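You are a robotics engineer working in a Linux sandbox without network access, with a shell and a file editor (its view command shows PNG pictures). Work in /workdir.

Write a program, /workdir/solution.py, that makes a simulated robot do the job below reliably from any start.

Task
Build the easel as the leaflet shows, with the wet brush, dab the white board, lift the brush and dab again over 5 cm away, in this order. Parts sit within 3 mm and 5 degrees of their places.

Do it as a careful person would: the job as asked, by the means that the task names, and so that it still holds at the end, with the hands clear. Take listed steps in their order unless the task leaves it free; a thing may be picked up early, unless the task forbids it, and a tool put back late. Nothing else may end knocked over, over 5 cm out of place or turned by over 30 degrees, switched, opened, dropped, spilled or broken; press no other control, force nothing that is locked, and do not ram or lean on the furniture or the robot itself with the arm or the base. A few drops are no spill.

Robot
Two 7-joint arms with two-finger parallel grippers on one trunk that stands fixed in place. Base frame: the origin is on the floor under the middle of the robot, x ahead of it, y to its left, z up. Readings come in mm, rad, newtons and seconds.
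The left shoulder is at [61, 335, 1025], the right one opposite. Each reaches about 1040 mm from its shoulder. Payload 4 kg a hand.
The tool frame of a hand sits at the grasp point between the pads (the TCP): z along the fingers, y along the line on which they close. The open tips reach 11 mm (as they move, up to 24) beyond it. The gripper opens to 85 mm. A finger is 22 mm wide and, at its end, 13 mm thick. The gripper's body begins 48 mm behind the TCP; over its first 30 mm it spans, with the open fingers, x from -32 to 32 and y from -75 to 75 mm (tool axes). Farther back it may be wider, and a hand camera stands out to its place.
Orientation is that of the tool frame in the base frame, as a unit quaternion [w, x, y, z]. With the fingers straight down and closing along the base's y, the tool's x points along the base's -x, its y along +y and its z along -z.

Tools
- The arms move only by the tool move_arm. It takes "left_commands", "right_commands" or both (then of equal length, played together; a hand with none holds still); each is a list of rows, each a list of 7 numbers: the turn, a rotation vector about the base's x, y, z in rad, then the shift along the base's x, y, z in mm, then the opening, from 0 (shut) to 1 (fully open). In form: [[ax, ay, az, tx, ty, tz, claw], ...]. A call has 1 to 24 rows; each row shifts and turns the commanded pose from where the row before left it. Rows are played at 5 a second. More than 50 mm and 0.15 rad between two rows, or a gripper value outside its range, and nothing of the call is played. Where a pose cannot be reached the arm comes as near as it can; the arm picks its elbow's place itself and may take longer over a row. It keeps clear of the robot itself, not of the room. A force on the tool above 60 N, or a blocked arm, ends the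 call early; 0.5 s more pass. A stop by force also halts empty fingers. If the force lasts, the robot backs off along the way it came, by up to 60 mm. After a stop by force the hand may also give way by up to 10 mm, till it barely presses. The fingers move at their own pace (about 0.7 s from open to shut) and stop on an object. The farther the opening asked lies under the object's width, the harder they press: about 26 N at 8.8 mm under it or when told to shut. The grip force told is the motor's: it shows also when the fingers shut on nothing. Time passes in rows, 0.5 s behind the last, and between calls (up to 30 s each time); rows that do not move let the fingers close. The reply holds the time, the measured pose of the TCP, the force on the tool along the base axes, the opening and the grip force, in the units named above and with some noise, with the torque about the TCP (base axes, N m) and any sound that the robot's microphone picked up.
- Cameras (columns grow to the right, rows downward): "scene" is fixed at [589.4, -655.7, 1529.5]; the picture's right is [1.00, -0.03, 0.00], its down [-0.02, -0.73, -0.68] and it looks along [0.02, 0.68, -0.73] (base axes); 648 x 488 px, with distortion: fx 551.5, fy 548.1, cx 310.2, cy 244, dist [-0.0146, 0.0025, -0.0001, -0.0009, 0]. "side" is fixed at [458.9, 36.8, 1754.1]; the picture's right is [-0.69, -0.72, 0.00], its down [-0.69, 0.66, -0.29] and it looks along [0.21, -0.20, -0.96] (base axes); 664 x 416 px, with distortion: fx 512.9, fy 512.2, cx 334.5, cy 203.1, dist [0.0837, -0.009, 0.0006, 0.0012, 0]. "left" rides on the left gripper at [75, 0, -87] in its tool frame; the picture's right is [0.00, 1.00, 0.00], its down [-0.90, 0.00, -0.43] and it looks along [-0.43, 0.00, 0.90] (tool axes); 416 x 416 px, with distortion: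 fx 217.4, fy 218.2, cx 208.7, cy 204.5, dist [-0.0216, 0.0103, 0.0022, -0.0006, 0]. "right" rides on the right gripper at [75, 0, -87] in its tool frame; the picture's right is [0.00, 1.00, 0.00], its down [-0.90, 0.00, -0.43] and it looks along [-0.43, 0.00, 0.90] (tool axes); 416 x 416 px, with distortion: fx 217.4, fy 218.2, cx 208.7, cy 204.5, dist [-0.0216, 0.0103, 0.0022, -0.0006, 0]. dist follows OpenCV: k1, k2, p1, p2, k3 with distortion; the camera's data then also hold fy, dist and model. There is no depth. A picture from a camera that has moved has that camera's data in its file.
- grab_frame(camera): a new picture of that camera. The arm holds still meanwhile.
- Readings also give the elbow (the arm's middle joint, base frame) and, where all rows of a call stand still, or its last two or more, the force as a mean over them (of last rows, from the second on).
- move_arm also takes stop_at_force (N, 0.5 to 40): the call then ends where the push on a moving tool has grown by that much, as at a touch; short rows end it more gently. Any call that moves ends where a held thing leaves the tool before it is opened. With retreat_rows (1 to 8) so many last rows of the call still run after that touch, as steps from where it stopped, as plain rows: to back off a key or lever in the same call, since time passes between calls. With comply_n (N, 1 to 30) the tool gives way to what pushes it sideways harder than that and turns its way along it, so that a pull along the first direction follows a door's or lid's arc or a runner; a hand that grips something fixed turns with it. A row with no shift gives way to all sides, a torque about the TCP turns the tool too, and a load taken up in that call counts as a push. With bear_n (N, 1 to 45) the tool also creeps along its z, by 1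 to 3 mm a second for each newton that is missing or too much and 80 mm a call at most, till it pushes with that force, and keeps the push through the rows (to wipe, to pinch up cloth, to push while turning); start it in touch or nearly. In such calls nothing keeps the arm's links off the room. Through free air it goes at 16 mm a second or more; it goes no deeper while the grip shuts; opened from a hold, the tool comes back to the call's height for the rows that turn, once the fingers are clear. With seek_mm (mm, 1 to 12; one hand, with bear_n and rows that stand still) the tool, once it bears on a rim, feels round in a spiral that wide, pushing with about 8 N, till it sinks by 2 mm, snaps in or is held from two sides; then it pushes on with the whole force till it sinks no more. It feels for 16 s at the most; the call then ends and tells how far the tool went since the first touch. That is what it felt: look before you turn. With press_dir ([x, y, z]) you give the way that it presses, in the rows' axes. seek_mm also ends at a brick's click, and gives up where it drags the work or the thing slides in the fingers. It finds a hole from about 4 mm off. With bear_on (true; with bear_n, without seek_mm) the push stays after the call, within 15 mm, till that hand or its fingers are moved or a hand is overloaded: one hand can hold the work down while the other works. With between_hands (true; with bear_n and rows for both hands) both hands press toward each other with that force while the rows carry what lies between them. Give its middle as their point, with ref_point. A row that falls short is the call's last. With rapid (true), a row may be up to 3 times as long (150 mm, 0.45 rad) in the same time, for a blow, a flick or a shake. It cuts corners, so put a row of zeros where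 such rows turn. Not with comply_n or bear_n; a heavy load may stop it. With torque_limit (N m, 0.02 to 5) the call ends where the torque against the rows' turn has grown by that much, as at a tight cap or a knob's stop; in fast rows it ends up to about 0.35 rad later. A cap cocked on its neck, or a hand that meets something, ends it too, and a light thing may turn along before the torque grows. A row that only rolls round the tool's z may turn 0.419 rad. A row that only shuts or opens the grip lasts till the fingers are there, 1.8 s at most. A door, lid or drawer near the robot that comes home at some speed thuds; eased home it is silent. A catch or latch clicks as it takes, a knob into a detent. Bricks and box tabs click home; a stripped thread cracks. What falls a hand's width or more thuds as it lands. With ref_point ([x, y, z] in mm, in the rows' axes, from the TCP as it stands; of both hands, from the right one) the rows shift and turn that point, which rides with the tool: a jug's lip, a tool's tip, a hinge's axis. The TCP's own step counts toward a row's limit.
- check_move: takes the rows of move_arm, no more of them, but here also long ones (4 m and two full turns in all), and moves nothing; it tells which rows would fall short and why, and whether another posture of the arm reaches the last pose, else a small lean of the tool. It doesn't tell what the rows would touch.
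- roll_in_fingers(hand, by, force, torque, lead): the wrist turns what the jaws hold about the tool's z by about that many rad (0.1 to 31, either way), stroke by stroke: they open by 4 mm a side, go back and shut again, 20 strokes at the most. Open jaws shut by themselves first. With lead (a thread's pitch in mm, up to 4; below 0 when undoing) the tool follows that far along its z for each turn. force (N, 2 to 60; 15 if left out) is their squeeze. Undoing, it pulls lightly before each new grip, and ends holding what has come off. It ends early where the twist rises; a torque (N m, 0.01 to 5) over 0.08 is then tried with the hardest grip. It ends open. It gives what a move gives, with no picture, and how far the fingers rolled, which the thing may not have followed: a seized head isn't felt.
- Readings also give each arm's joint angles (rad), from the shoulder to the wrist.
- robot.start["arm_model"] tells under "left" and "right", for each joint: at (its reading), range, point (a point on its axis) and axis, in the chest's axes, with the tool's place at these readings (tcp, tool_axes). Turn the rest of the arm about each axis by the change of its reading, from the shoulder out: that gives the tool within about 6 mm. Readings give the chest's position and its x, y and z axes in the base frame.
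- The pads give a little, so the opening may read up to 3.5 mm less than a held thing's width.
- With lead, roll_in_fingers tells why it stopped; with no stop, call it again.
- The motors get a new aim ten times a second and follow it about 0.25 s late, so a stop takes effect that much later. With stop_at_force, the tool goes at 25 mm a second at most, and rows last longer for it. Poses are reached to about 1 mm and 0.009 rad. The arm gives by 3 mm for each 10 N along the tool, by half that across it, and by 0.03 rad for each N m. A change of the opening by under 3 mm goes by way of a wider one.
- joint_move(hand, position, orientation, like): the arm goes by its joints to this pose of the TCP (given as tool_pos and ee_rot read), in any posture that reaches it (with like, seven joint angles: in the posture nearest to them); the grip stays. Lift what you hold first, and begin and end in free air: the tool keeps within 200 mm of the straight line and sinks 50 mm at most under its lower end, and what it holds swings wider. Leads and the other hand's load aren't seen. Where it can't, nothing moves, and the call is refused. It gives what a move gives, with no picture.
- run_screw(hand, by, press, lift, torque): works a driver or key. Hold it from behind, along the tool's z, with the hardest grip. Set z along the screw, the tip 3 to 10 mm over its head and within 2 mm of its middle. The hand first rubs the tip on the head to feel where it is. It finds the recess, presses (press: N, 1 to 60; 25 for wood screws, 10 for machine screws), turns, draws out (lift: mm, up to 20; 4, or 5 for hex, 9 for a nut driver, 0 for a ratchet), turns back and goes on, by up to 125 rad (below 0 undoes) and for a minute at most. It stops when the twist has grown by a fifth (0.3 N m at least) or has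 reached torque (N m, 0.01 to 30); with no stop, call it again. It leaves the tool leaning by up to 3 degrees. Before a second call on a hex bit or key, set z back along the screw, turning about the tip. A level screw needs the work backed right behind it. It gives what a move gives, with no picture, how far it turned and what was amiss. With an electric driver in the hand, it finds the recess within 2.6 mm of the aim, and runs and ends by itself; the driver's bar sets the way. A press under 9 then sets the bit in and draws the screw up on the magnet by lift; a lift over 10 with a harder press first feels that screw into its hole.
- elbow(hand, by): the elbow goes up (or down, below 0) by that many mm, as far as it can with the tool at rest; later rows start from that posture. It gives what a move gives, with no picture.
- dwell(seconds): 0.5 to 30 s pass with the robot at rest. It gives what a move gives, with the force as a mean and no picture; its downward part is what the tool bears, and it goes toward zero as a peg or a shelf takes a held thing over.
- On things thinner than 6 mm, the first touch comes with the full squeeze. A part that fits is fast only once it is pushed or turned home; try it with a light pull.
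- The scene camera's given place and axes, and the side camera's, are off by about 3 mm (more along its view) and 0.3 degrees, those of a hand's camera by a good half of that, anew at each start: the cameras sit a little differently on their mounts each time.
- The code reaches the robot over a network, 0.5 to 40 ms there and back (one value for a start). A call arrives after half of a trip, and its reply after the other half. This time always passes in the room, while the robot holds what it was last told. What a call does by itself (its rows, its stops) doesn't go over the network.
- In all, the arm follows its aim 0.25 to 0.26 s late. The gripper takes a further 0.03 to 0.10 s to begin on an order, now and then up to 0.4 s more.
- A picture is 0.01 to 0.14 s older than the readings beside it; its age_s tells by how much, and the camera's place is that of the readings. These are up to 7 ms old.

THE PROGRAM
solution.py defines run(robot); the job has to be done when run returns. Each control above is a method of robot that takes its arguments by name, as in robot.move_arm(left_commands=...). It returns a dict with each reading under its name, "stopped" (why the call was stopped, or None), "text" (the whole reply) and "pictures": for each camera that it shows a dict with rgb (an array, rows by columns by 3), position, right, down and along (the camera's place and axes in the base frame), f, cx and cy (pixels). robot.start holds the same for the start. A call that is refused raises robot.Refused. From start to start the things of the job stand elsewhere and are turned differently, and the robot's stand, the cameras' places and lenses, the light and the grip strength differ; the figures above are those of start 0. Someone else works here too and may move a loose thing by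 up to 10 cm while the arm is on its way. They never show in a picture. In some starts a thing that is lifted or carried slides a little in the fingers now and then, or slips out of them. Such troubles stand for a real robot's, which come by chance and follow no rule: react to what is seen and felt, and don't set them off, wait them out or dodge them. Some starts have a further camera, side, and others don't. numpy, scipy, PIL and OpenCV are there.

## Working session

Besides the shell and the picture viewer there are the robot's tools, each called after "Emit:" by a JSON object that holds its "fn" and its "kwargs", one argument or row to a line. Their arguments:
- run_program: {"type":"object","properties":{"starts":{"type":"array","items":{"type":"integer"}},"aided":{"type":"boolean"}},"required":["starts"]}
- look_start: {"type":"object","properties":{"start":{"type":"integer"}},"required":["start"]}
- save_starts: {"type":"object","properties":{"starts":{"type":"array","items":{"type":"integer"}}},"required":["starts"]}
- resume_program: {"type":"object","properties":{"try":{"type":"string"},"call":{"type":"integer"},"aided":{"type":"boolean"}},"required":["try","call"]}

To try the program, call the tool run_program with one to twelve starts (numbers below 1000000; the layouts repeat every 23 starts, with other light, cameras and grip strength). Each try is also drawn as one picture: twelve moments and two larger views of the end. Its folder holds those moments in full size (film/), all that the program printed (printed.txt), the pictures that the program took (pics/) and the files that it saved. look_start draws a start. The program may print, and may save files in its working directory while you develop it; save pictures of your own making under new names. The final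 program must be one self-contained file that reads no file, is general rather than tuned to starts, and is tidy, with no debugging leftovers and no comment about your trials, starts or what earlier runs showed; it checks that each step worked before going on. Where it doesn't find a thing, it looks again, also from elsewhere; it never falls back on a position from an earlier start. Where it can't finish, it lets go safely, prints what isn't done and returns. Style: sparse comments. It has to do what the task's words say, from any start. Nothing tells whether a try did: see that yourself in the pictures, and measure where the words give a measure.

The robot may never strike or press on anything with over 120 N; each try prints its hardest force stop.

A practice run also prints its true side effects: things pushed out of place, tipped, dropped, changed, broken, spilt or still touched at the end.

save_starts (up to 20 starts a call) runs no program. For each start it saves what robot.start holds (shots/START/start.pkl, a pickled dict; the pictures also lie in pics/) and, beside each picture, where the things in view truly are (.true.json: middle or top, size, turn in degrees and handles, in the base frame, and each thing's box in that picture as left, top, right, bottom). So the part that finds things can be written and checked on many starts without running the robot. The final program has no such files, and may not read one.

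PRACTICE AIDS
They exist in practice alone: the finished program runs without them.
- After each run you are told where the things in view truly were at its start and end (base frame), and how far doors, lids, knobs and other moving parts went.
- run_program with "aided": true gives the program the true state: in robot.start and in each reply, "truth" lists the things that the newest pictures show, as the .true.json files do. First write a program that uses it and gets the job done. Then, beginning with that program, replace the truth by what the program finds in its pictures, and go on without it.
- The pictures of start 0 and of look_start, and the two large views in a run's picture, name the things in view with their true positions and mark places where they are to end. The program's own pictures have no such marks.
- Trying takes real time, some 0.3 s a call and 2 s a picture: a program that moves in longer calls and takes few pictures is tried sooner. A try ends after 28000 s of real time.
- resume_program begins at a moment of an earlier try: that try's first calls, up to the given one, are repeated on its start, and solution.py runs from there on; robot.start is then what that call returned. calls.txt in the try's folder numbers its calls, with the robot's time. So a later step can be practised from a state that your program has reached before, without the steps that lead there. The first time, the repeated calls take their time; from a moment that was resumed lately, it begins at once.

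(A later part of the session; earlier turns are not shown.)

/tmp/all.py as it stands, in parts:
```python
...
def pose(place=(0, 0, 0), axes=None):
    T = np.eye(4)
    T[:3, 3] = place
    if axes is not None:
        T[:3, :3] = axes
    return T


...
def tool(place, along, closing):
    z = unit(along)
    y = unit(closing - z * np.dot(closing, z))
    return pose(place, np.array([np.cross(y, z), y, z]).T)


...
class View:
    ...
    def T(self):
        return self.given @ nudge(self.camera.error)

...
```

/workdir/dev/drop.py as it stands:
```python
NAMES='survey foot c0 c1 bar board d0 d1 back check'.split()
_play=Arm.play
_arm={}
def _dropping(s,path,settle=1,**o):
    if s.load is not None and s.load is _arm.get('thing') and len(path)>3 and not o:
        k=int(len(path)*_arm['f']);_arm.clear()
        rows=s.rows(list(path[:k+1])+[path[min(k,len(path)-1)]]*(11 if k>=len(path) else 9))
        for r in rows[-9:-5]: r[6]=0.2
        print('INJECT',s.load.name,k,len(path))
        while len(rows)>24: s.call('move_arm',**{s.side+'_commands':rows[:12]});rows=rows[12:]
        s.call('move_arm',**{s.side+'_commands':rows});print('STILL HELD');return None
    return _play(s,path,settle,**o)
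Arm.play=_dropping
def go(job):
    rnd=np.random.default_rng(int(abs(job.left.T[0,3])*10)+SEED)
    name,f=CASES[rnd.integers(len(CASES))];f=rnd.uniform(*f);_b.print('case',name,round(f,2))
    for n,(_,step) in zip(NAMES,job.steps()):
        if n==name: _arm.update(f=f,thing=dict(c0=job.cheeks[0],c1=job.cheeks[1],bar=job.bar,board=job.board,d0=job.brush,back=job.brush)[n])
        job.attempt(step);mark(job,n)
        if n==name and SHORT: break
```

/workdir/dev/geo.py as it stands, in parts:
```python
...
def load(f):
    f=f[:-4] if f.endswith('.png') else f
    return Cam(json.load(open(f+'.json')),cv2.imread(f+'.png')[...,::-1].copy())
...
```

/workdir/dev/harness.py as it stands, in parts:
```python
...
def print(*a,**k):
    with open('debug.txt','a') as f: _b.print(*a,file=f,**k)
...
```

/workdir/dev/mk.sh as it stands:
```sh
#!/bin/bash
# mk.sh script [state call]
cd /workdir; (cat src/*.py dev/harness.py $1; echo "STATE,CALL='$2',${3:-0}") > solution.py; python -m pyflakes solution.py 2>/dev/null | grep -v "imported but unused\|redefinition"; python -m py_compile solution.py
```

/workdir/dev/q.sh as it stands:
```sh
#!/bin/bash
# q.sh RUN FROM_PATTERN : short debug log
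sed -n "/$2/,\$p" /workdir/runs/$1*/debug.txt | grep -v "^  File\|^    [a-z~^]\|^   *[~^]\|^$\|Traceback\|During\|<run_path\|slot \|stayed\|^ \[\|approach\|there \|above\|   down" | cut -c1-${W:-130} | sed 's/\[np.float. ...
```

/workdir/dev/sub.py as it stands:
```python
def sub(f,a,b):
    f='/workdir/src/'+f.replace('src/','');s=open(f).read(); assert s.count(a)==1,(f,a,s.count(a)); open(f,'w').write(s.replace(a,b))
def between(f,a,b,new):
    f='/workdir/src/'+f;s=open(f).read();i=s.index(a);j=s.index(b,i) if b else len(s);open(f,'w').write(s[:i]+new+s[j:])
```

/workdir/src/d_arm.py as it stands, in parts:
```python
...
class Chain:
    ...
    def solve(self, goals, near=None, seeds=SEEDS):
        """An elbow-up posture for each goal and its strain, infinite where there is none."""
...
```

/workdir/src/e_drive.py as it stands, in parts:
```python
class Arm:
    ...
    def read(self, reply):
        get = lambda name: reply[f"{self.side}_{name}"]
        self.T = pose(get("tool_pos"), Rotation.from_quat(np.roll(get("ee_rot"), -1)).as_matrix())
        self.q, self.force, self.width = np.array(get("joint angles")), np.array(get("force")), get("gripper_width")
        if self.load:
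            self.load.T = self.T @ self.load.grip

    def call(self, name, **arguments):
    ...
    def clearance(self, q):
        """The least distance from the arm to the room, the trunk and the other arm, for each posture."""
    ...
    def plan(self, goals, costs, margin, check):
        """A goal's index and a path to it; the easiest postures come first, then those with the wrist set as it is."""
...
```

Emit:
{"fn": "run_program", "kwargs": {
  "starts": [16,10],
  "aided": true
}}

```text
start 16: the program ran to its end; ended at 259 s after 114 calls; force stops 0; side effects: easel cheek1 is still touched; picture: runs/038_start16/film.png
truly, at the start (base frame, mm): easel foot middle [641.0, 61.0, 752.0], turned -105.0 degrees; easel cheek middle [655.0, 303.0, 827.0], turned -87.0 degrees; easel cheek middle [657.0, 261.0, 827.0], turned -87.0 degrees; cross bar middle [658.0, 219.0, 764.0], turned 3.0 degrees; white board middle [831.0, -15.0, 848.0], turned -56.0 degrees; wet brush middle [604.0, -136.0, 768.0], turned -100.0 degrees; brush rest middle [604.0, -136.0, 755.0], turned -100.0 degrees; easel parts holder middle [656.0, 261.0, 749.0], turned -87.0 degrees; grey joint bracket middle [625.0, -350.0, 756.0], turned -90.0 degrees; mini canvas middle [650.0, 485.0, 748.0], turned -85.0 degrees; mixing slab middle [745.0, -145.0, 746.0], turned -90.0 degrees
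truly, at the end (base frame, mm): easel foot middle [701.0, 43.0, 752.0], turned -106.0 degrees; easel cheek middle [655.0, 303.0, 827.0], turned -87.0 degrees; easel cheek middle [648.0, 253.0, 1150.0], turned -88.0 degrees; cross bar middle [658.0, 219.0, 764.0], turned 3.0 degrees; white board middle [831.0, -15.0, 848.0], turned -56.0 degrees; wet brush middle [604.0, -136.0, 768.0], turned -100.0 degrees; arm turntable middle [640.0, -545.0, 753.0], turned -90.0 degrees; grey joint bracket middle [625.0, -435.0, 756.0], turned -90.0 degrees; easel parts holder middle [656.0, 261.0, 749.0], turned -87.0 degrees; test stand middle [690.0, -766.0, 841.0], turned -90.0 degrees; blue servo middle [755.0, -545.0, 760.0], turned -90.0 degrees; grey joint bracket middle [625.0, -350.0, 756.0], turned -90.0 degrees; blue servo middle [735.0, -455.0, 760.0], turned -90.0 degrees
FAIL Refused('it found no way there; nothing moved') unwind>call>f>call>_answer

start 10: the program ran to its end; ended at 212 s after 89 calls; force stops 0; side effects: none; picture: runs/038_start10/film.png
truly, at the start (base frame, mm): easel foot middle [654.0, 18.0, 752.0], turned 90.0 degrees; easel cheek middle [695.0, 248.0, 827.0], turned -106.0 degrees; easel cheek middle [683.0, 208.0, 827.0], turned -106.0 degrees; cross bar middle [670.0, 168.0, 764.0], turned -16.0 degrees; white board middle [806.0, -225.0, 848.0], turned -108.0 degrees; wet brush middle [561.0, -133.0, 768.0], turned -94.0 degrees; brush rest middle [561.0, -133.0, 755.0], turned -94.0 degrees; mixing slab middle [695.0, -195.0, 746.0], turned -90.0 degrees; grey joint bracket middle [575.0, -400.0, 756.0], turned -90.0 degrees; easel parts holder middle [682.0, 208.0, 749.0], turned -106.0 degrees
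truly, at the end (base frame, mm): easel foot middle [654.0, 18.0, 752.0], turned 90.0 degrees; easel cheek middle [695.0, 247.0, 827.0], turned -107.0 degrees; easel cheek middle [684.0, 206.0, 827.0], turned -107.0 degrees; cross bar middle [670.0, 167.0, 764.0], turned -17.0 degrees; white board middle [806.0, -225.0, 848.0], turned -108.0 degrees; wet brush middle [561.0, -133.0, 768.0], turned -94.0 degrees; grey joint bracket middle [575.0, -485.0, 756.0], turned -90.0 degrees; grey joint bracket middle [575.0, -400.0, 756.0], turned -90.0 degrees; arm turntable middle [590.0, -595.0, 753.0], turned -90.0 degrees; blue servo middle [685.0, -505.0, 760.0], turned -90.0 degrees; blue servo middle [685.0, -415.0, 760.0], turned -90.0 degrees; blue servo middle [705.0, -595.0, 760.0], turned -90.0 degrees; mini canvas middle [600.0, 435.0, 748.0], turned -85.0 degrees; short link middle [794.0, -480.0, 781.0], turned -90.0 degrees; long link middle [794.0, -415.0, 790.0], turned -90.0 degrees
```

```bash
cd /workdir; for s in 16 10; do sed -n '/== survey/,$p' runs/038_start$s/debug.txt | grep -v "slot\|stayed\|there" | cut -c1-140 | head -50; done; python - <<'EOF'
import pickle
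for s in (16,10):
  for n,k,r in pickle.load(open(f'/workdir/runs/038_start{s}/log.pkl','rb')):
    if n=='joint_move': print(k,r['text'][:500])
EOF
```

```text
== survey call 87 t 208 cpu 43 [(0.62, 0.73), (0.72, 0.81), (0.75, 0.84), (0.78, 0.85), (0.71, 0.97), [np.float64(0.63), np.float64(0.78), n
[-1.08  0.68 -0.87  2.11 -0.79  0.23  1.84] [[  0.57  -0.61   0.54 543.7 ]
 [ -0.44  -0.79  -0.42 359.9 ]
 [  0.69  -0.    -0.73 900.2 ]
 [  0.     0.     0.     1.  ]]
unwound [-0.07  0.36 -0.03  1.33  0.01  1.45  0.04] [[   1.    -0.    -0.   519.8]
 [  -0.    -1.    -0.   349.7]
 [   0.     0.    -1.  1070.3]
 [   0.     0.     0.     1. ]]
   hold cheek left 9 0.5 0.0 5 [-0.4   0.73 -0.9   2.07 -1.29 -0.71  1.27]
   approach None [-0.58  1.29  1.11  0.31 -0.14 -0.52] [ 0.2 -0.1  0.4]
   width 5.1 [ 0.4  0.8 -0.1]
   lifted None 4.9 [ 0.  -0.3  0.1]
   load cheek 0.71 [ 0.08  0.17 -0.33  0.01  1.07  0.08] [ 18.  20.  55. 116. 118. 134.   0.   0.]
[-0.39  0.71 -0.92  1.9  -1.56 -0.7   1.58] [[  0.8    0.06   0.6  646.1 ]
 [  0.04  -1.     0.04 258.1 ]
 [  0.6   -0.01  -0.8  908.6 ]
 [  0.     0.     0.     1.  ]]
Traceback (most recent call last):
  File "solution.py", line 2064, in run
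    go(job)
    ~~^^^^^
  File "solution.py", line 2072, in go
    job.take(job.cheeks[0],job.foot,CHEEK_PLACES);print(L.q,L.T);job.park(job.right);L.unwind();print('unwound',L.q,L.T)
                                                                                     ~~~~~~~~^^
  File "solution.py", line 909, in unwind
    self.call("joint_move", hand=self.side, position=goal[:3, 3].tolist(), like=q[0].tolist(),
    ~~~~~~~~~^^^^^^^^^^^^^^^^^^^^^^^^^^^^^^^^^^^^^^^^^^^^^^^^^^^^^^^^^^^^^^^^^^^^^^^^^^^^^^^^^
  File "solution.py", line 721, in call
    reply = getattr(self.robot, name)(**arguments)
  File "solution.py", line 2024, in f
    s.n+=1;r=getattr(s.r,n)(**k);s.log.append((n,k,r));s.t=r.get('t',s.t);return r
             ~~~~~~~~~~~~~~^^^^^

== end call 114 t 259 cpu 51 [np.float64(0.99), np.float64(0.9), np.float64(0.89), np.float64(0.93)]
== survey call 45 t 113 cpu 35 [(0.69, 0.7), (0.69, 0.8), (0.81, 0.81), (0.8, 0.81), [np.float64(0.99), np.float64(0.79), np.float64(0.78), 
[-0.52  0.67 -0.18  1.74 -0.93  0.81  2.06] [[  0.41  -0.83   0.38 608.7 ]
 [ -0.61  -0.56  -0.57 337.6 ]
 [  0.68  -0.    -0.73 900.3 ]
 [  0.     0.     0.     1.  ]]
unwound [-0.04  0.36 -0.    1.33  0.    1.45  0.04] [[   1.     0.     0.   519.9]
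 [  -0.    -1.     0.   349.9]
 [   0.    -0.    -1.  1070.8]
 [   0.     0.     0.     1. ]]
   hold cheek left 44 3.4 0.0 5 [ 0.23  0.55  0.11  1.87 -0.58  0.23  0.67]
   approach None [-1.5   0.75 -0.01  0.19 -0.14  0.31] [ 0.3  0.  -0.3]
   width 5.3 [ 0.1  0.4 -0.2]
   lifted None 4.8 [ 0.  -0.2  0. ]
   load cheek 0.74 [-0.19 -1.25  0.63  0.1  -0.2   0.13] [ 90. 102.   0.   0.  68. 127.  57.  60.]
[ 0.32  0.56  0.24  1.74 -0.55  0.38  0.61] [[  0.83  -0.29   0.48 663.2 ]
 [ -0.25  -0.96  -0.14 214.2 ]
 [  0.51  -0.    -0.86 910.8 ]
 [  0.     0.     0.     1.  ]]
unwound [-0.01  0.04  0.21  1.88 -0.36  0.78  0.68] [[   0.83   -0.27    0.48  520.  ]
 [  -0.23   -0.96   -0.14  350.3 ]
 [   0.5     0.     -0.86 1070.5 ]
 [   0.      0.      0.      1.  ]]
   load cheek 0.61 [0.23 0.12 0.83 0.05 0.11 0.02] [ 24.  71.   0.   0.   8.  74.  23. 129.]
   load cheek 0.79 [-0.3  -0.16 -1.01  0.01  0.    0.07] [ 76. 127.  58.  59.  95. 102.]
   above [ 0.06  0.05 -0.17  0.3  -0.12 17.87]
   down False [ 0.26  0.19 -0.13  0.19  0.58 -0.36] [0.5 0.3 2.5]
   load cheek 0.84 [ 0.04 -0.65  0.41  0.15 -0.45 -0.04] [ 54.  88.  44.  48. 117. 121.]
   seated [-0.05  0.17  0.    0.24  0.37  0.09] [-0.6  0.5  0. ]
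== end call 89 t 212 cpu 72 [np.float64(1.0), np.float64(0.88), np.float64(0.96), np.float64(0.95)]
{'hand': 'left', 'position': [520.0, 350.0, 1070.3831566499664], 'like': [-0.0468504624257337, 0.3606576626503398, 3.4243685993489466e-06, 1.333706639623688, 2.4252123439310203e-05, 1.447246425792071, 0.04676950743289096], 'orientation': [0.0, 1.0, 0.0, -0.0]} t: 221.3
left_tool_pos: [519.8, 349.7, 1070.3]
left_ee_rot: [0.001, 1.0, -0.002, 0.0]
left_force: [-1.3, -0.1, 0.6]
left_moment: [0.01, -0.01, 0.01]
left_gripper_width: 85.3
left_grasp_force: 0.0
left_joint angles: [-0.068, 0.361, -0.031, 1.333, 0.009, 1.447, 0.042]
left_elbow: [204.6, 347.3, 1421.3]
right_tool_pos: [449.4, -598.5, 1059.0]
right_ee_rot: [-0.003, 1.0, 0.003, -0.002]
right_force: [0.6, 0.5, 0.2]
right_moment: [0.01, -0.01, -0.01]
right_gripper_width: 85.0
right_grasp_force: 0.0
ri
{'hand': 'left', 'position': [520.0, 350.0, 1070.9511468464227], 'like': [-0.046386569171177595, 0.3600365570125451, 3.490855598798045e-06, 1.3323668629913303, 3.447908201307931e-05, 1.4492017969951252, 0.04643962547427498], 'orientation': [0.0, 1.0, 0.0, -0.0]} t: 135.4
left_tool_pos: [519.9, 349.9, 1070.8]
left_ee_rot: [-0.002, 1.0, 0.0, 0.002]
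left_force: [-0.2, -0.2, 0.1]
left_moment: [0.02, -0.03, 0.0]
left_gripper_width: 85.0
left_grasp_force: 0.0
left_joint angles: [-0.045, 0.358, -0.002, 1.335, 0.003, 1.445, 0.044]
left_elbow: [207.9, 343.6, 1418.4]
right_tool_pos: [451.1, -500.5, 1061.1]
right_ee_rot: [-0.003, 1.0, 0.002, -0.001]
right_force: [0.1, -0.7, -0.4]
right_moment: [-0.01, 0.02, 0.0]
right_gripper_width: 85.2
right_grasp_force: 0.0
rig
{'hand': 'left', 'position': [520.0, 350.0, 1070.9511468464227], 'like': [-0.20743998342262315, 0.047927592233520215, -0.0005414444756973251, 1.8719492389831565, -0.3473843815529764, 0.7733709778497349, 0.6739290592996513], 'orientation': [0.03799732128327098, 0.9559326091265011, -0.1309907654765394, 0.25998167193816984]} t: 172.5
left_tool_pos: [520.0, 350.3, 1070.5]
left_ee_rot: [0.037, 0.957, -0.131, 0.258]
left_force: [0.0, 0.2, -0.2]
left_moment: [0.01, 0.0, 0.01]
left_gripper_width: 4.8
left_grasp_force: 30.3
left_joint angles: [-0.007, 0.044, 0.208, 1.876, -0.356, 0.778, 0.681]
left_elbow: [77.1, 336.3, 1445.7]
right_tool_pos: [451.1, -500.5, 1061.1]
right_ee_rot: [-0.003, 1.0, 0.002, -0.001]
right_force: [-0.5, -0.3, 0.3]
right_moment: [0.0, -0.03, 0.01]
right_gripper_width: 85.2
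right_grasp_force: 0.1
ri
```

```bash
cd /workdir; cat > /tmp/e.py <<'EOF'
exec(open('/workdir/dev/sub.py').read())
between('e_drive.py','        side = np.sign(self.chain.shoulder[1])\n        goal = pose((520','    def plan(self','''        handy = np.array([560, 0.9 * self.chain.shoulder[1], self.world.table + 330])
        goals = [pose(handy, self.T[:3, :3]) if self.load else tool(handy, -Z, -Y), self.T]
        for goal, q, strain in zip(goals, *self.chain.solve(goals)):
            if self.T[2, 3] > self.world.table + 270 and np.isfinite(strain) and self.clearance(q) > 40:
                with suppress(self.robot.Refused):
                    self.call("joint_move", hand=self.side, position=goal[:3, 3].tolist(), like=q.tolist(),
                              orientation=np.roll(Rotation.from_matrix(goal[:3, :3]).as_quat(), 1).tolist())
                    return

''')
EOF
python /tmp/e.py; cat > dev/d1.py <<'EOF'
SEED=0;SHORT=True
CASES=[('bar',(.2,.8)),('bar',(1,1))]
EOF
dev/mk.sh "dev/drop.py dev/d1.py"
```

```text
(no output)
```

Emit:
{"fn": "run_program", "kwargs": {
  "starts": [22,21,18,3,5,7],
  "aided": true
}}

```text
start 22: the program ran to its end; ended at 733 s after 318 calls; force stops 0; side effects: none; picture: runs/039_start22/film.png
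truly, at the start (base frame, mm): easel foot middle [687.0, -56.0, 752.0], turned 174.0 degrees; easel cheek middle [633.0, 211.0, 827.0], turned -62.0 degrees; easel cheek middle [653.0, 174.0, 827.0], turned -62.0 degrees; cross bar middle [672.0, 137.0, 764.0], turned 28.0 degrees; white board middle [871.0, -253.0, 848.0], turned -118.0 degrees; wet brush middle [580.0, -202.0, 768.0], turned -92.0 degrees; brush rest middle [580.0, -202.0, 755.0], turned -92.0 degrees; grey joint bracket middle [625.0, -450.0, 756.0], turned -90.0 degrees; mixing slab middle [745.0, -245.0, 746.0], turned -90.0 degrees; easel parts holder middle [652.0, 173.0, 749.0], turned -62.0 degrees; grey joint bracket middle [625.0, -535.0, 756.0], turned -90.0 degrees; blue servo middle [735.0, -465.0, 760.0], turned -90.0 degrees
truly, at the end (base frame, mm): easel foot middle [626.0, 4.0, 752.0], turned -97.0 degrees; easel cheek middle [633.0, 51.0, 828.0], turned -97.0 degrees; easel cheek middle [621.0, -45.0, 828.0], turned -97.0 degrees; cross bar middle [668.0, -2.0, 844.0], turned 83.0 degrees; white board middle [871.0, -253.0, 848.0], turned -118.0 degrees; wet brush middle [580.0, -202.0, 768.0], turned -92.0 degrees; grey joint bracket middle [625.0, -535.0, 756.0], turned -90.0 degrees; grey joint bracket middle [625.0, -450.0, 756.0], turned -90.0 degrees; mini canvas middle [650.0, 385.0, 748.0], turned -85.0 degrees; arm turntable middle [640.0, -645.0, 753.0], turned -90.0 degrees; blue servo middle [735.0, -465.0, 760.0], turned -90.0 degrees; blue servo middle [735.0, -555.0, 760.0], turned -90.0 degrees
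case bar 1.0
FAIL NoWay('the cross bar is out of reach') attempt>attempt>install>get>take>reach_for

start 21: the program ran to its end; ended at 1075 s after 650 calls; force stops 0; side effects: easel bar is still touched; picture: runs/039_start21/film.png
truly, at the start (base frame, mm): easel foot middle [609.0, 14.0, 752.0], turned -161.0 degrees; easel cheek middle [683.0, 276.0, 827.0], turned -125.0 degrees; easel cheek middle [659.0, 241.0, 827.0], turned -125.0 degrees; cross bar middle [634.0, 207.0, 764.0], turned -35.0 degrees; white board middle [804.0, -129.0, 848.0], turned -75.0 degrees; wet brush middle [575.0, -234.0, 768.0], turned -90.0 degrees; brush rest middle [575.0, -234.0, 755.0], turned -90.0 degrees; mixing slab middle [695.0, -195.0, 746.0], turned -90.0 degrees; grey joint bracket middle [575.0, -400.0, 756.0], turned -90.0 degrees; blue servo middle [685.0, -415.0, 760.0], turned -90.0 degrees; white board holder middle [804.0, -129.0, 765.0], turned -75.0 degrees; grey joint bracket middle [575.0, -485.0, 756.0], turned -90.0 degrees; mini canvas middle [600.0, 435.0, 748.0], turned -85.0 degrees; long link middle [794.0, -415.0, 790.0], turned -90.0 degrees
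truly, at the end (base frame, mm): easel foot middle [588.0, 23.0, 752.0], turned -101.0 degrees; easel cheek middle [597.0, 67.0, 828.0], turned -101.0 degrees; easel cheek middle [580.0, -22.0, 828.0], turned -101.0 degrees; cross bar middle [627.0, 15.0, 882.0], turned -101.0 degrees; white board middle [804.0, -129.0, 848.0], turned -75.0 degrees; wet brush middle [575.0, -234.0, 768.0], turned -90.0 degrees; white board holder middle [804.0, -129.0, 765.0], turned -75.0 degrees; mixing slab middle [695.0, -195.0, 746.0], turned -90.0 degrees; easel parts holder middle [657.0, 241.0, 749.0], turned -125.0 degrees; brush rest middle [575.0, -234.0, 755.0], turned -90.0 degrees; leaflet middle [981.0, 21.0, 873.0], turned -87.0 degrees; grey joint bracket middle [575.0, -400.0, 756.0], turned -90.0 degrees; paint set middle [710.0, 425.0, 749.0], turned -94.0 degrees
case bar 1.0
FAIL Trouble('the cross bar does not go into its place') attempt>attempt>install>seat

start 18: the program ran to its end; ended at 1373 s after 528 calls; force stops 0; side effects: none; picture: runs/039_start18/film.png
truly, at the start (base frame, mm): easel foot middle [705.0, -46.0, 752.0], turned 49.0 degrees; easel cheek middle [609.0, 214.0, 827.0], turned -106.0 degrees; easel cheek middle [597.0, 173.0, 827.0], turned -106.0 degrees; cross bar middle [585.0, 133.0, 764.0], turned -16.0 degrees; white board middle [850.0, -281.0, 848.0], turned -111.0 degrees; wet brush middle [595.0, -284.0, 768.0], turned -92.0 degrees; easel parts holder middle [596.0, 173.0, 749.0], turned -106.0 degrees; mini canvas middle [600.0, 385.0, 748.0], turned -85.0 degrees; paint set middle [710.0, 375.0, 749.0], turned -94.0 degrees; brush rest middle [595.0, -284.0, 755.0], turned -92.0 degrees
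truly, at the end (base frame, mm): easel foot middle [566.0, -35.0, 752.0], turned -92.0 degrees; easel cheek middle [568.0, 10.0, 828.0], turned -92.0 degrees; easel cheek middle [565.0, -80.0, 828.0], turned -92.0 degrees; cross bar middle [606.0, -37.0, 834.0], turned -92.0 degrees; white board middle [850.0, -281.0, 848.0], turned -111.0 degrees; wet brush middle [595.0, -284.0, 768.0], turned -92.0 degrees; mini canvas middle [600.0, 385.0, 748.0], turned -85.0 degrees; paint set middle [710.0, 375.0, 749.0], turned -94.0 degrees; grey joint bracket middle [575.0, -535.0, 756.0], turned -90.0 degrees
case bar 1.0
FAIL NoWay('the cross bar is out of reach') attempt>attempt>install>get>take>reach_for

start 3: the program ran to its end; ended at 680 s after 305 calls; force stops 0; side effects: none; picture: runs/039_start3/film.png
truly, at the start (base frame, mm): easel foot middle [592.0, 19.0, 752.0], turned -147.0 degrees; easel cheek middle [659.0, 243.0, 827.0], turned -86.0 degrees; easel cheek middle [662.0, 201.0, 827.0], turned -86.0 degrees; cross bar middle [664.0, 159.0, 764.0], turned 4.0 degrees; white board middle [824.0, -146.0, 848.0], turned -118.0 degrees; wet brush middle [551.0, -195.0, 768.0], turned -113.0 degrees; brush rest middle [551.0, -195.0, 755.0], turned -113.0 degrees; mixing slab middle [695.0, -195.0, 746.0], turned -90.0 degrees; easel parts holder middle [661.0, 201.0, 749.0], turned -86.0 degrees; mini canvas middle [600.0, 435.0, 748.0], turned -85.0 degrees; grey joint bracket middle [575.0, -400.0, 756.0], turned -90.0 degrees; white board holder middle [824.0, -146.0, 765.0], turned -118.0 degrees; paint set middle [710.0, 425.0, 749.0], turned -94.0 degrees; blue servo middle [685.0, -415.0, 760.0], turned -90.0 degrees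; grey joint bracket middle [575.0, -485.0, 756.0], turned -90.0 degrees
truly, at the end (base frame, mm): easel foot middle [591.0, 23.0, 752.0], turned -96.0 degrees; easel cheek middle [597.0, 67.0, 828.0], turned -96.0 degrees; easel cheek middle [587.0, -22.0, 828.0], turned -96.0 degrees; cross bar middle [620.0, 19.0, 824.0], turned 84.0 degrees; white board middle [824.0, -146.0, 848.0], turned -118.0 degrees; wet brush middle [551.0, -195.0, 768.0], turned -113.0 degrees; easel parts holder middle [661.0, 200.0, 749.0], turned -86.0 degrees; brush rest middle [551.0, -195.0, 755.0], turned -113.0 degrees; mixing slab middle [695.0, -195.0, 746.0], turned -90.0 degrees; white board holder middle [824.0, -146.0, 765.0], turned -118.0 degrees; mini canvas middle [600.0, 435.0, 748.0], turned -85.0 degrees; paint set middle [710.0, 425.0, 749.0], turned -94.0 degrees; grey joint bracket middle [575.0, -400.0, 756.0], turned -90.0 degrees; leaflet middle [1032.0, 139.0, 873.0], turned -99.0 degrees; blue servo middle [685.0, -415.0, 760.0], turned -90.0 degrees
case bar 0.33

start 5: the program ran to its end; ended at 1267 s after 726 calls; force stops 0; side effects: none; picture: runs/039_start5/film.png
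truly, at the start (base frame, mm): easel foot middle [675.0, 13.0, 752.0], turned -1.0 degrees; easel cheek middle [647.0, 243.0, 827.0], turned -79.0 degrees; easel cheek middle [655.0, 202.0, 827.0], turned -79.0 degrees; cross bar middle [662.0, 161.0, 764.0], turned 11.0 degrees; white board middle [805.0, -140.0, 848.0], turned -90.0 degrees; wet brush middle [572.0, -187.0, 768.0], turned -103.0 degrees; brush rest middle [572.0, -187.0, 755.0], turned -103.0 degrees; mixing slab middle [695.0, -195.0, 746.0], turned -90.0 degrees; grey joint bracket middle [575.0, -400.0, 756.0], turned -90.0 degrees; white board holder middle [805.0, -140.0, 765.0], turned -90.0 degrees; blue servo middle [685.0, -415.0, 760.0], turned -90.0 degrees; grey joint bracket middle [575.0, -485.0, 756.0], turned -90.0 degrees; mini canvas middle [600.0, 435.0, 748.0], turned -85.0 degrees; long link middle [794.0, -415.0, 790.0], turned -90.0 degrees
truly, at the end (base frame, mm): easel foot middle [568.0, 28.0, 752.0], turned -100.0 degrees; easel cheek middle [577.0, 72.0, 828.0], turned -100.0 degrees; easel cheek middle [562.0, -16.0, 828.0], turned -100.0 degrees; cross bar middle [584.0, 25.0, 831.0], turned -100.0 degrees; white board middle [805.0, -140.0, 848.0], turned -90.0 degrees; wet brush middle [572.0, -187.0, 768.0], turned -103.0 degrees; easel parts holder middle [653.0, 204.0, 749.0], turned -79.0 degrees; brush rest middle [572.0, -187.0, 755.0], turned -103.0 degrees; mixing slab middle [695.0, -195.0, 746.0], turned -90.0 degrees; white board holder middle [805.0, -140.0, 765.0], turned -90.0 degrees; mini canvas middle [600.0, 435.0, 748.0], turned -85.0 degrees; leaflet middle [896.0, 202.0, 873.0], turned -88.0 degrees; paint set middle [710.0, 425.0,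 749.0], turned -94.0 degrees
case bar 0.66
FAIL Slipped('the cross bar slipped out of the fingers') attempt>attempt>install>seat>move>_dropping>play>call

start 7: the program ran to its end; ended at 701 s after 296 calls; force stops 0; side effects: none; picture: runs/039_start7/film.png
truly, at the start (base frame, mm): easel foot middle [602.0, 4.0, 752.0], turned -16.0 degrees; easel cheek middle [656.0, 228.0, 827.0], turned -61.0 degrees; easel cheek middle [676.0, 192.0, 827.0], turned -61.0 degrees; cross bar middle [696.0, 155.0, 764.0], turned 29.0 degrees; white board middle [840.0, -238.0, 848.0], turned -111.0 degrees; wet brush middle [592.0, -225.0, 768.0], turned -99.0 degrees; brush rest middle [592.0, -225.0, 755.0], turned -99.0 degrees; mixing slab middle [695.0, -195.0, 746.0], turned -90.0 degrees; grey joint bracket middle [575.0, -400.0, 756.0], turned -90.0 degrees
truly, at the end (base frame, mm): easel foot middle [580.0, -4.0, 752.0], turned -96.0 degrees; easel cheek middle [585.0, 40.0, 828.0], turned -96.0 degrees; easel cheek middle [576.0, -50.0, 828.0], turned -96.0 degrees; cross bar middle [609.0, -8.0, 824.0], turned 84.0 degrees; white board middle [840.0, -238.0, 848.0], turned -111.0 degrees; wet brush middle [592.0, -225.0, 768.0], turned -99.0 degrees; easel parts holder middle [676.0, 190.0, 749.0], turned -61.0 degrees; mixing slab middle [695.0, -195.0, 746.0], turned -90.0 degrees; brush rest middle [592.0, -225.0, 755.0], turned -99.0 degrees; mini canvas middle [600.0, 435.0, 748.0], turned -85.0 degrees; white board holder middle [840.0, -238.0, 765.0], turned -111.0 degrees; paint set middle [710.0, 425.0, 749.0], turned -94.0 degrees; leaflet middle [968.0, 138.0, 873.0], turned -109.0 degrees; grey joint bracket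 middle [575.0, -400.0, 756.0], turned -90.0 degrees; blue servo middle [685.0, -415.0, 760.0], turned -90.0 degrees
case bar 0.58
```

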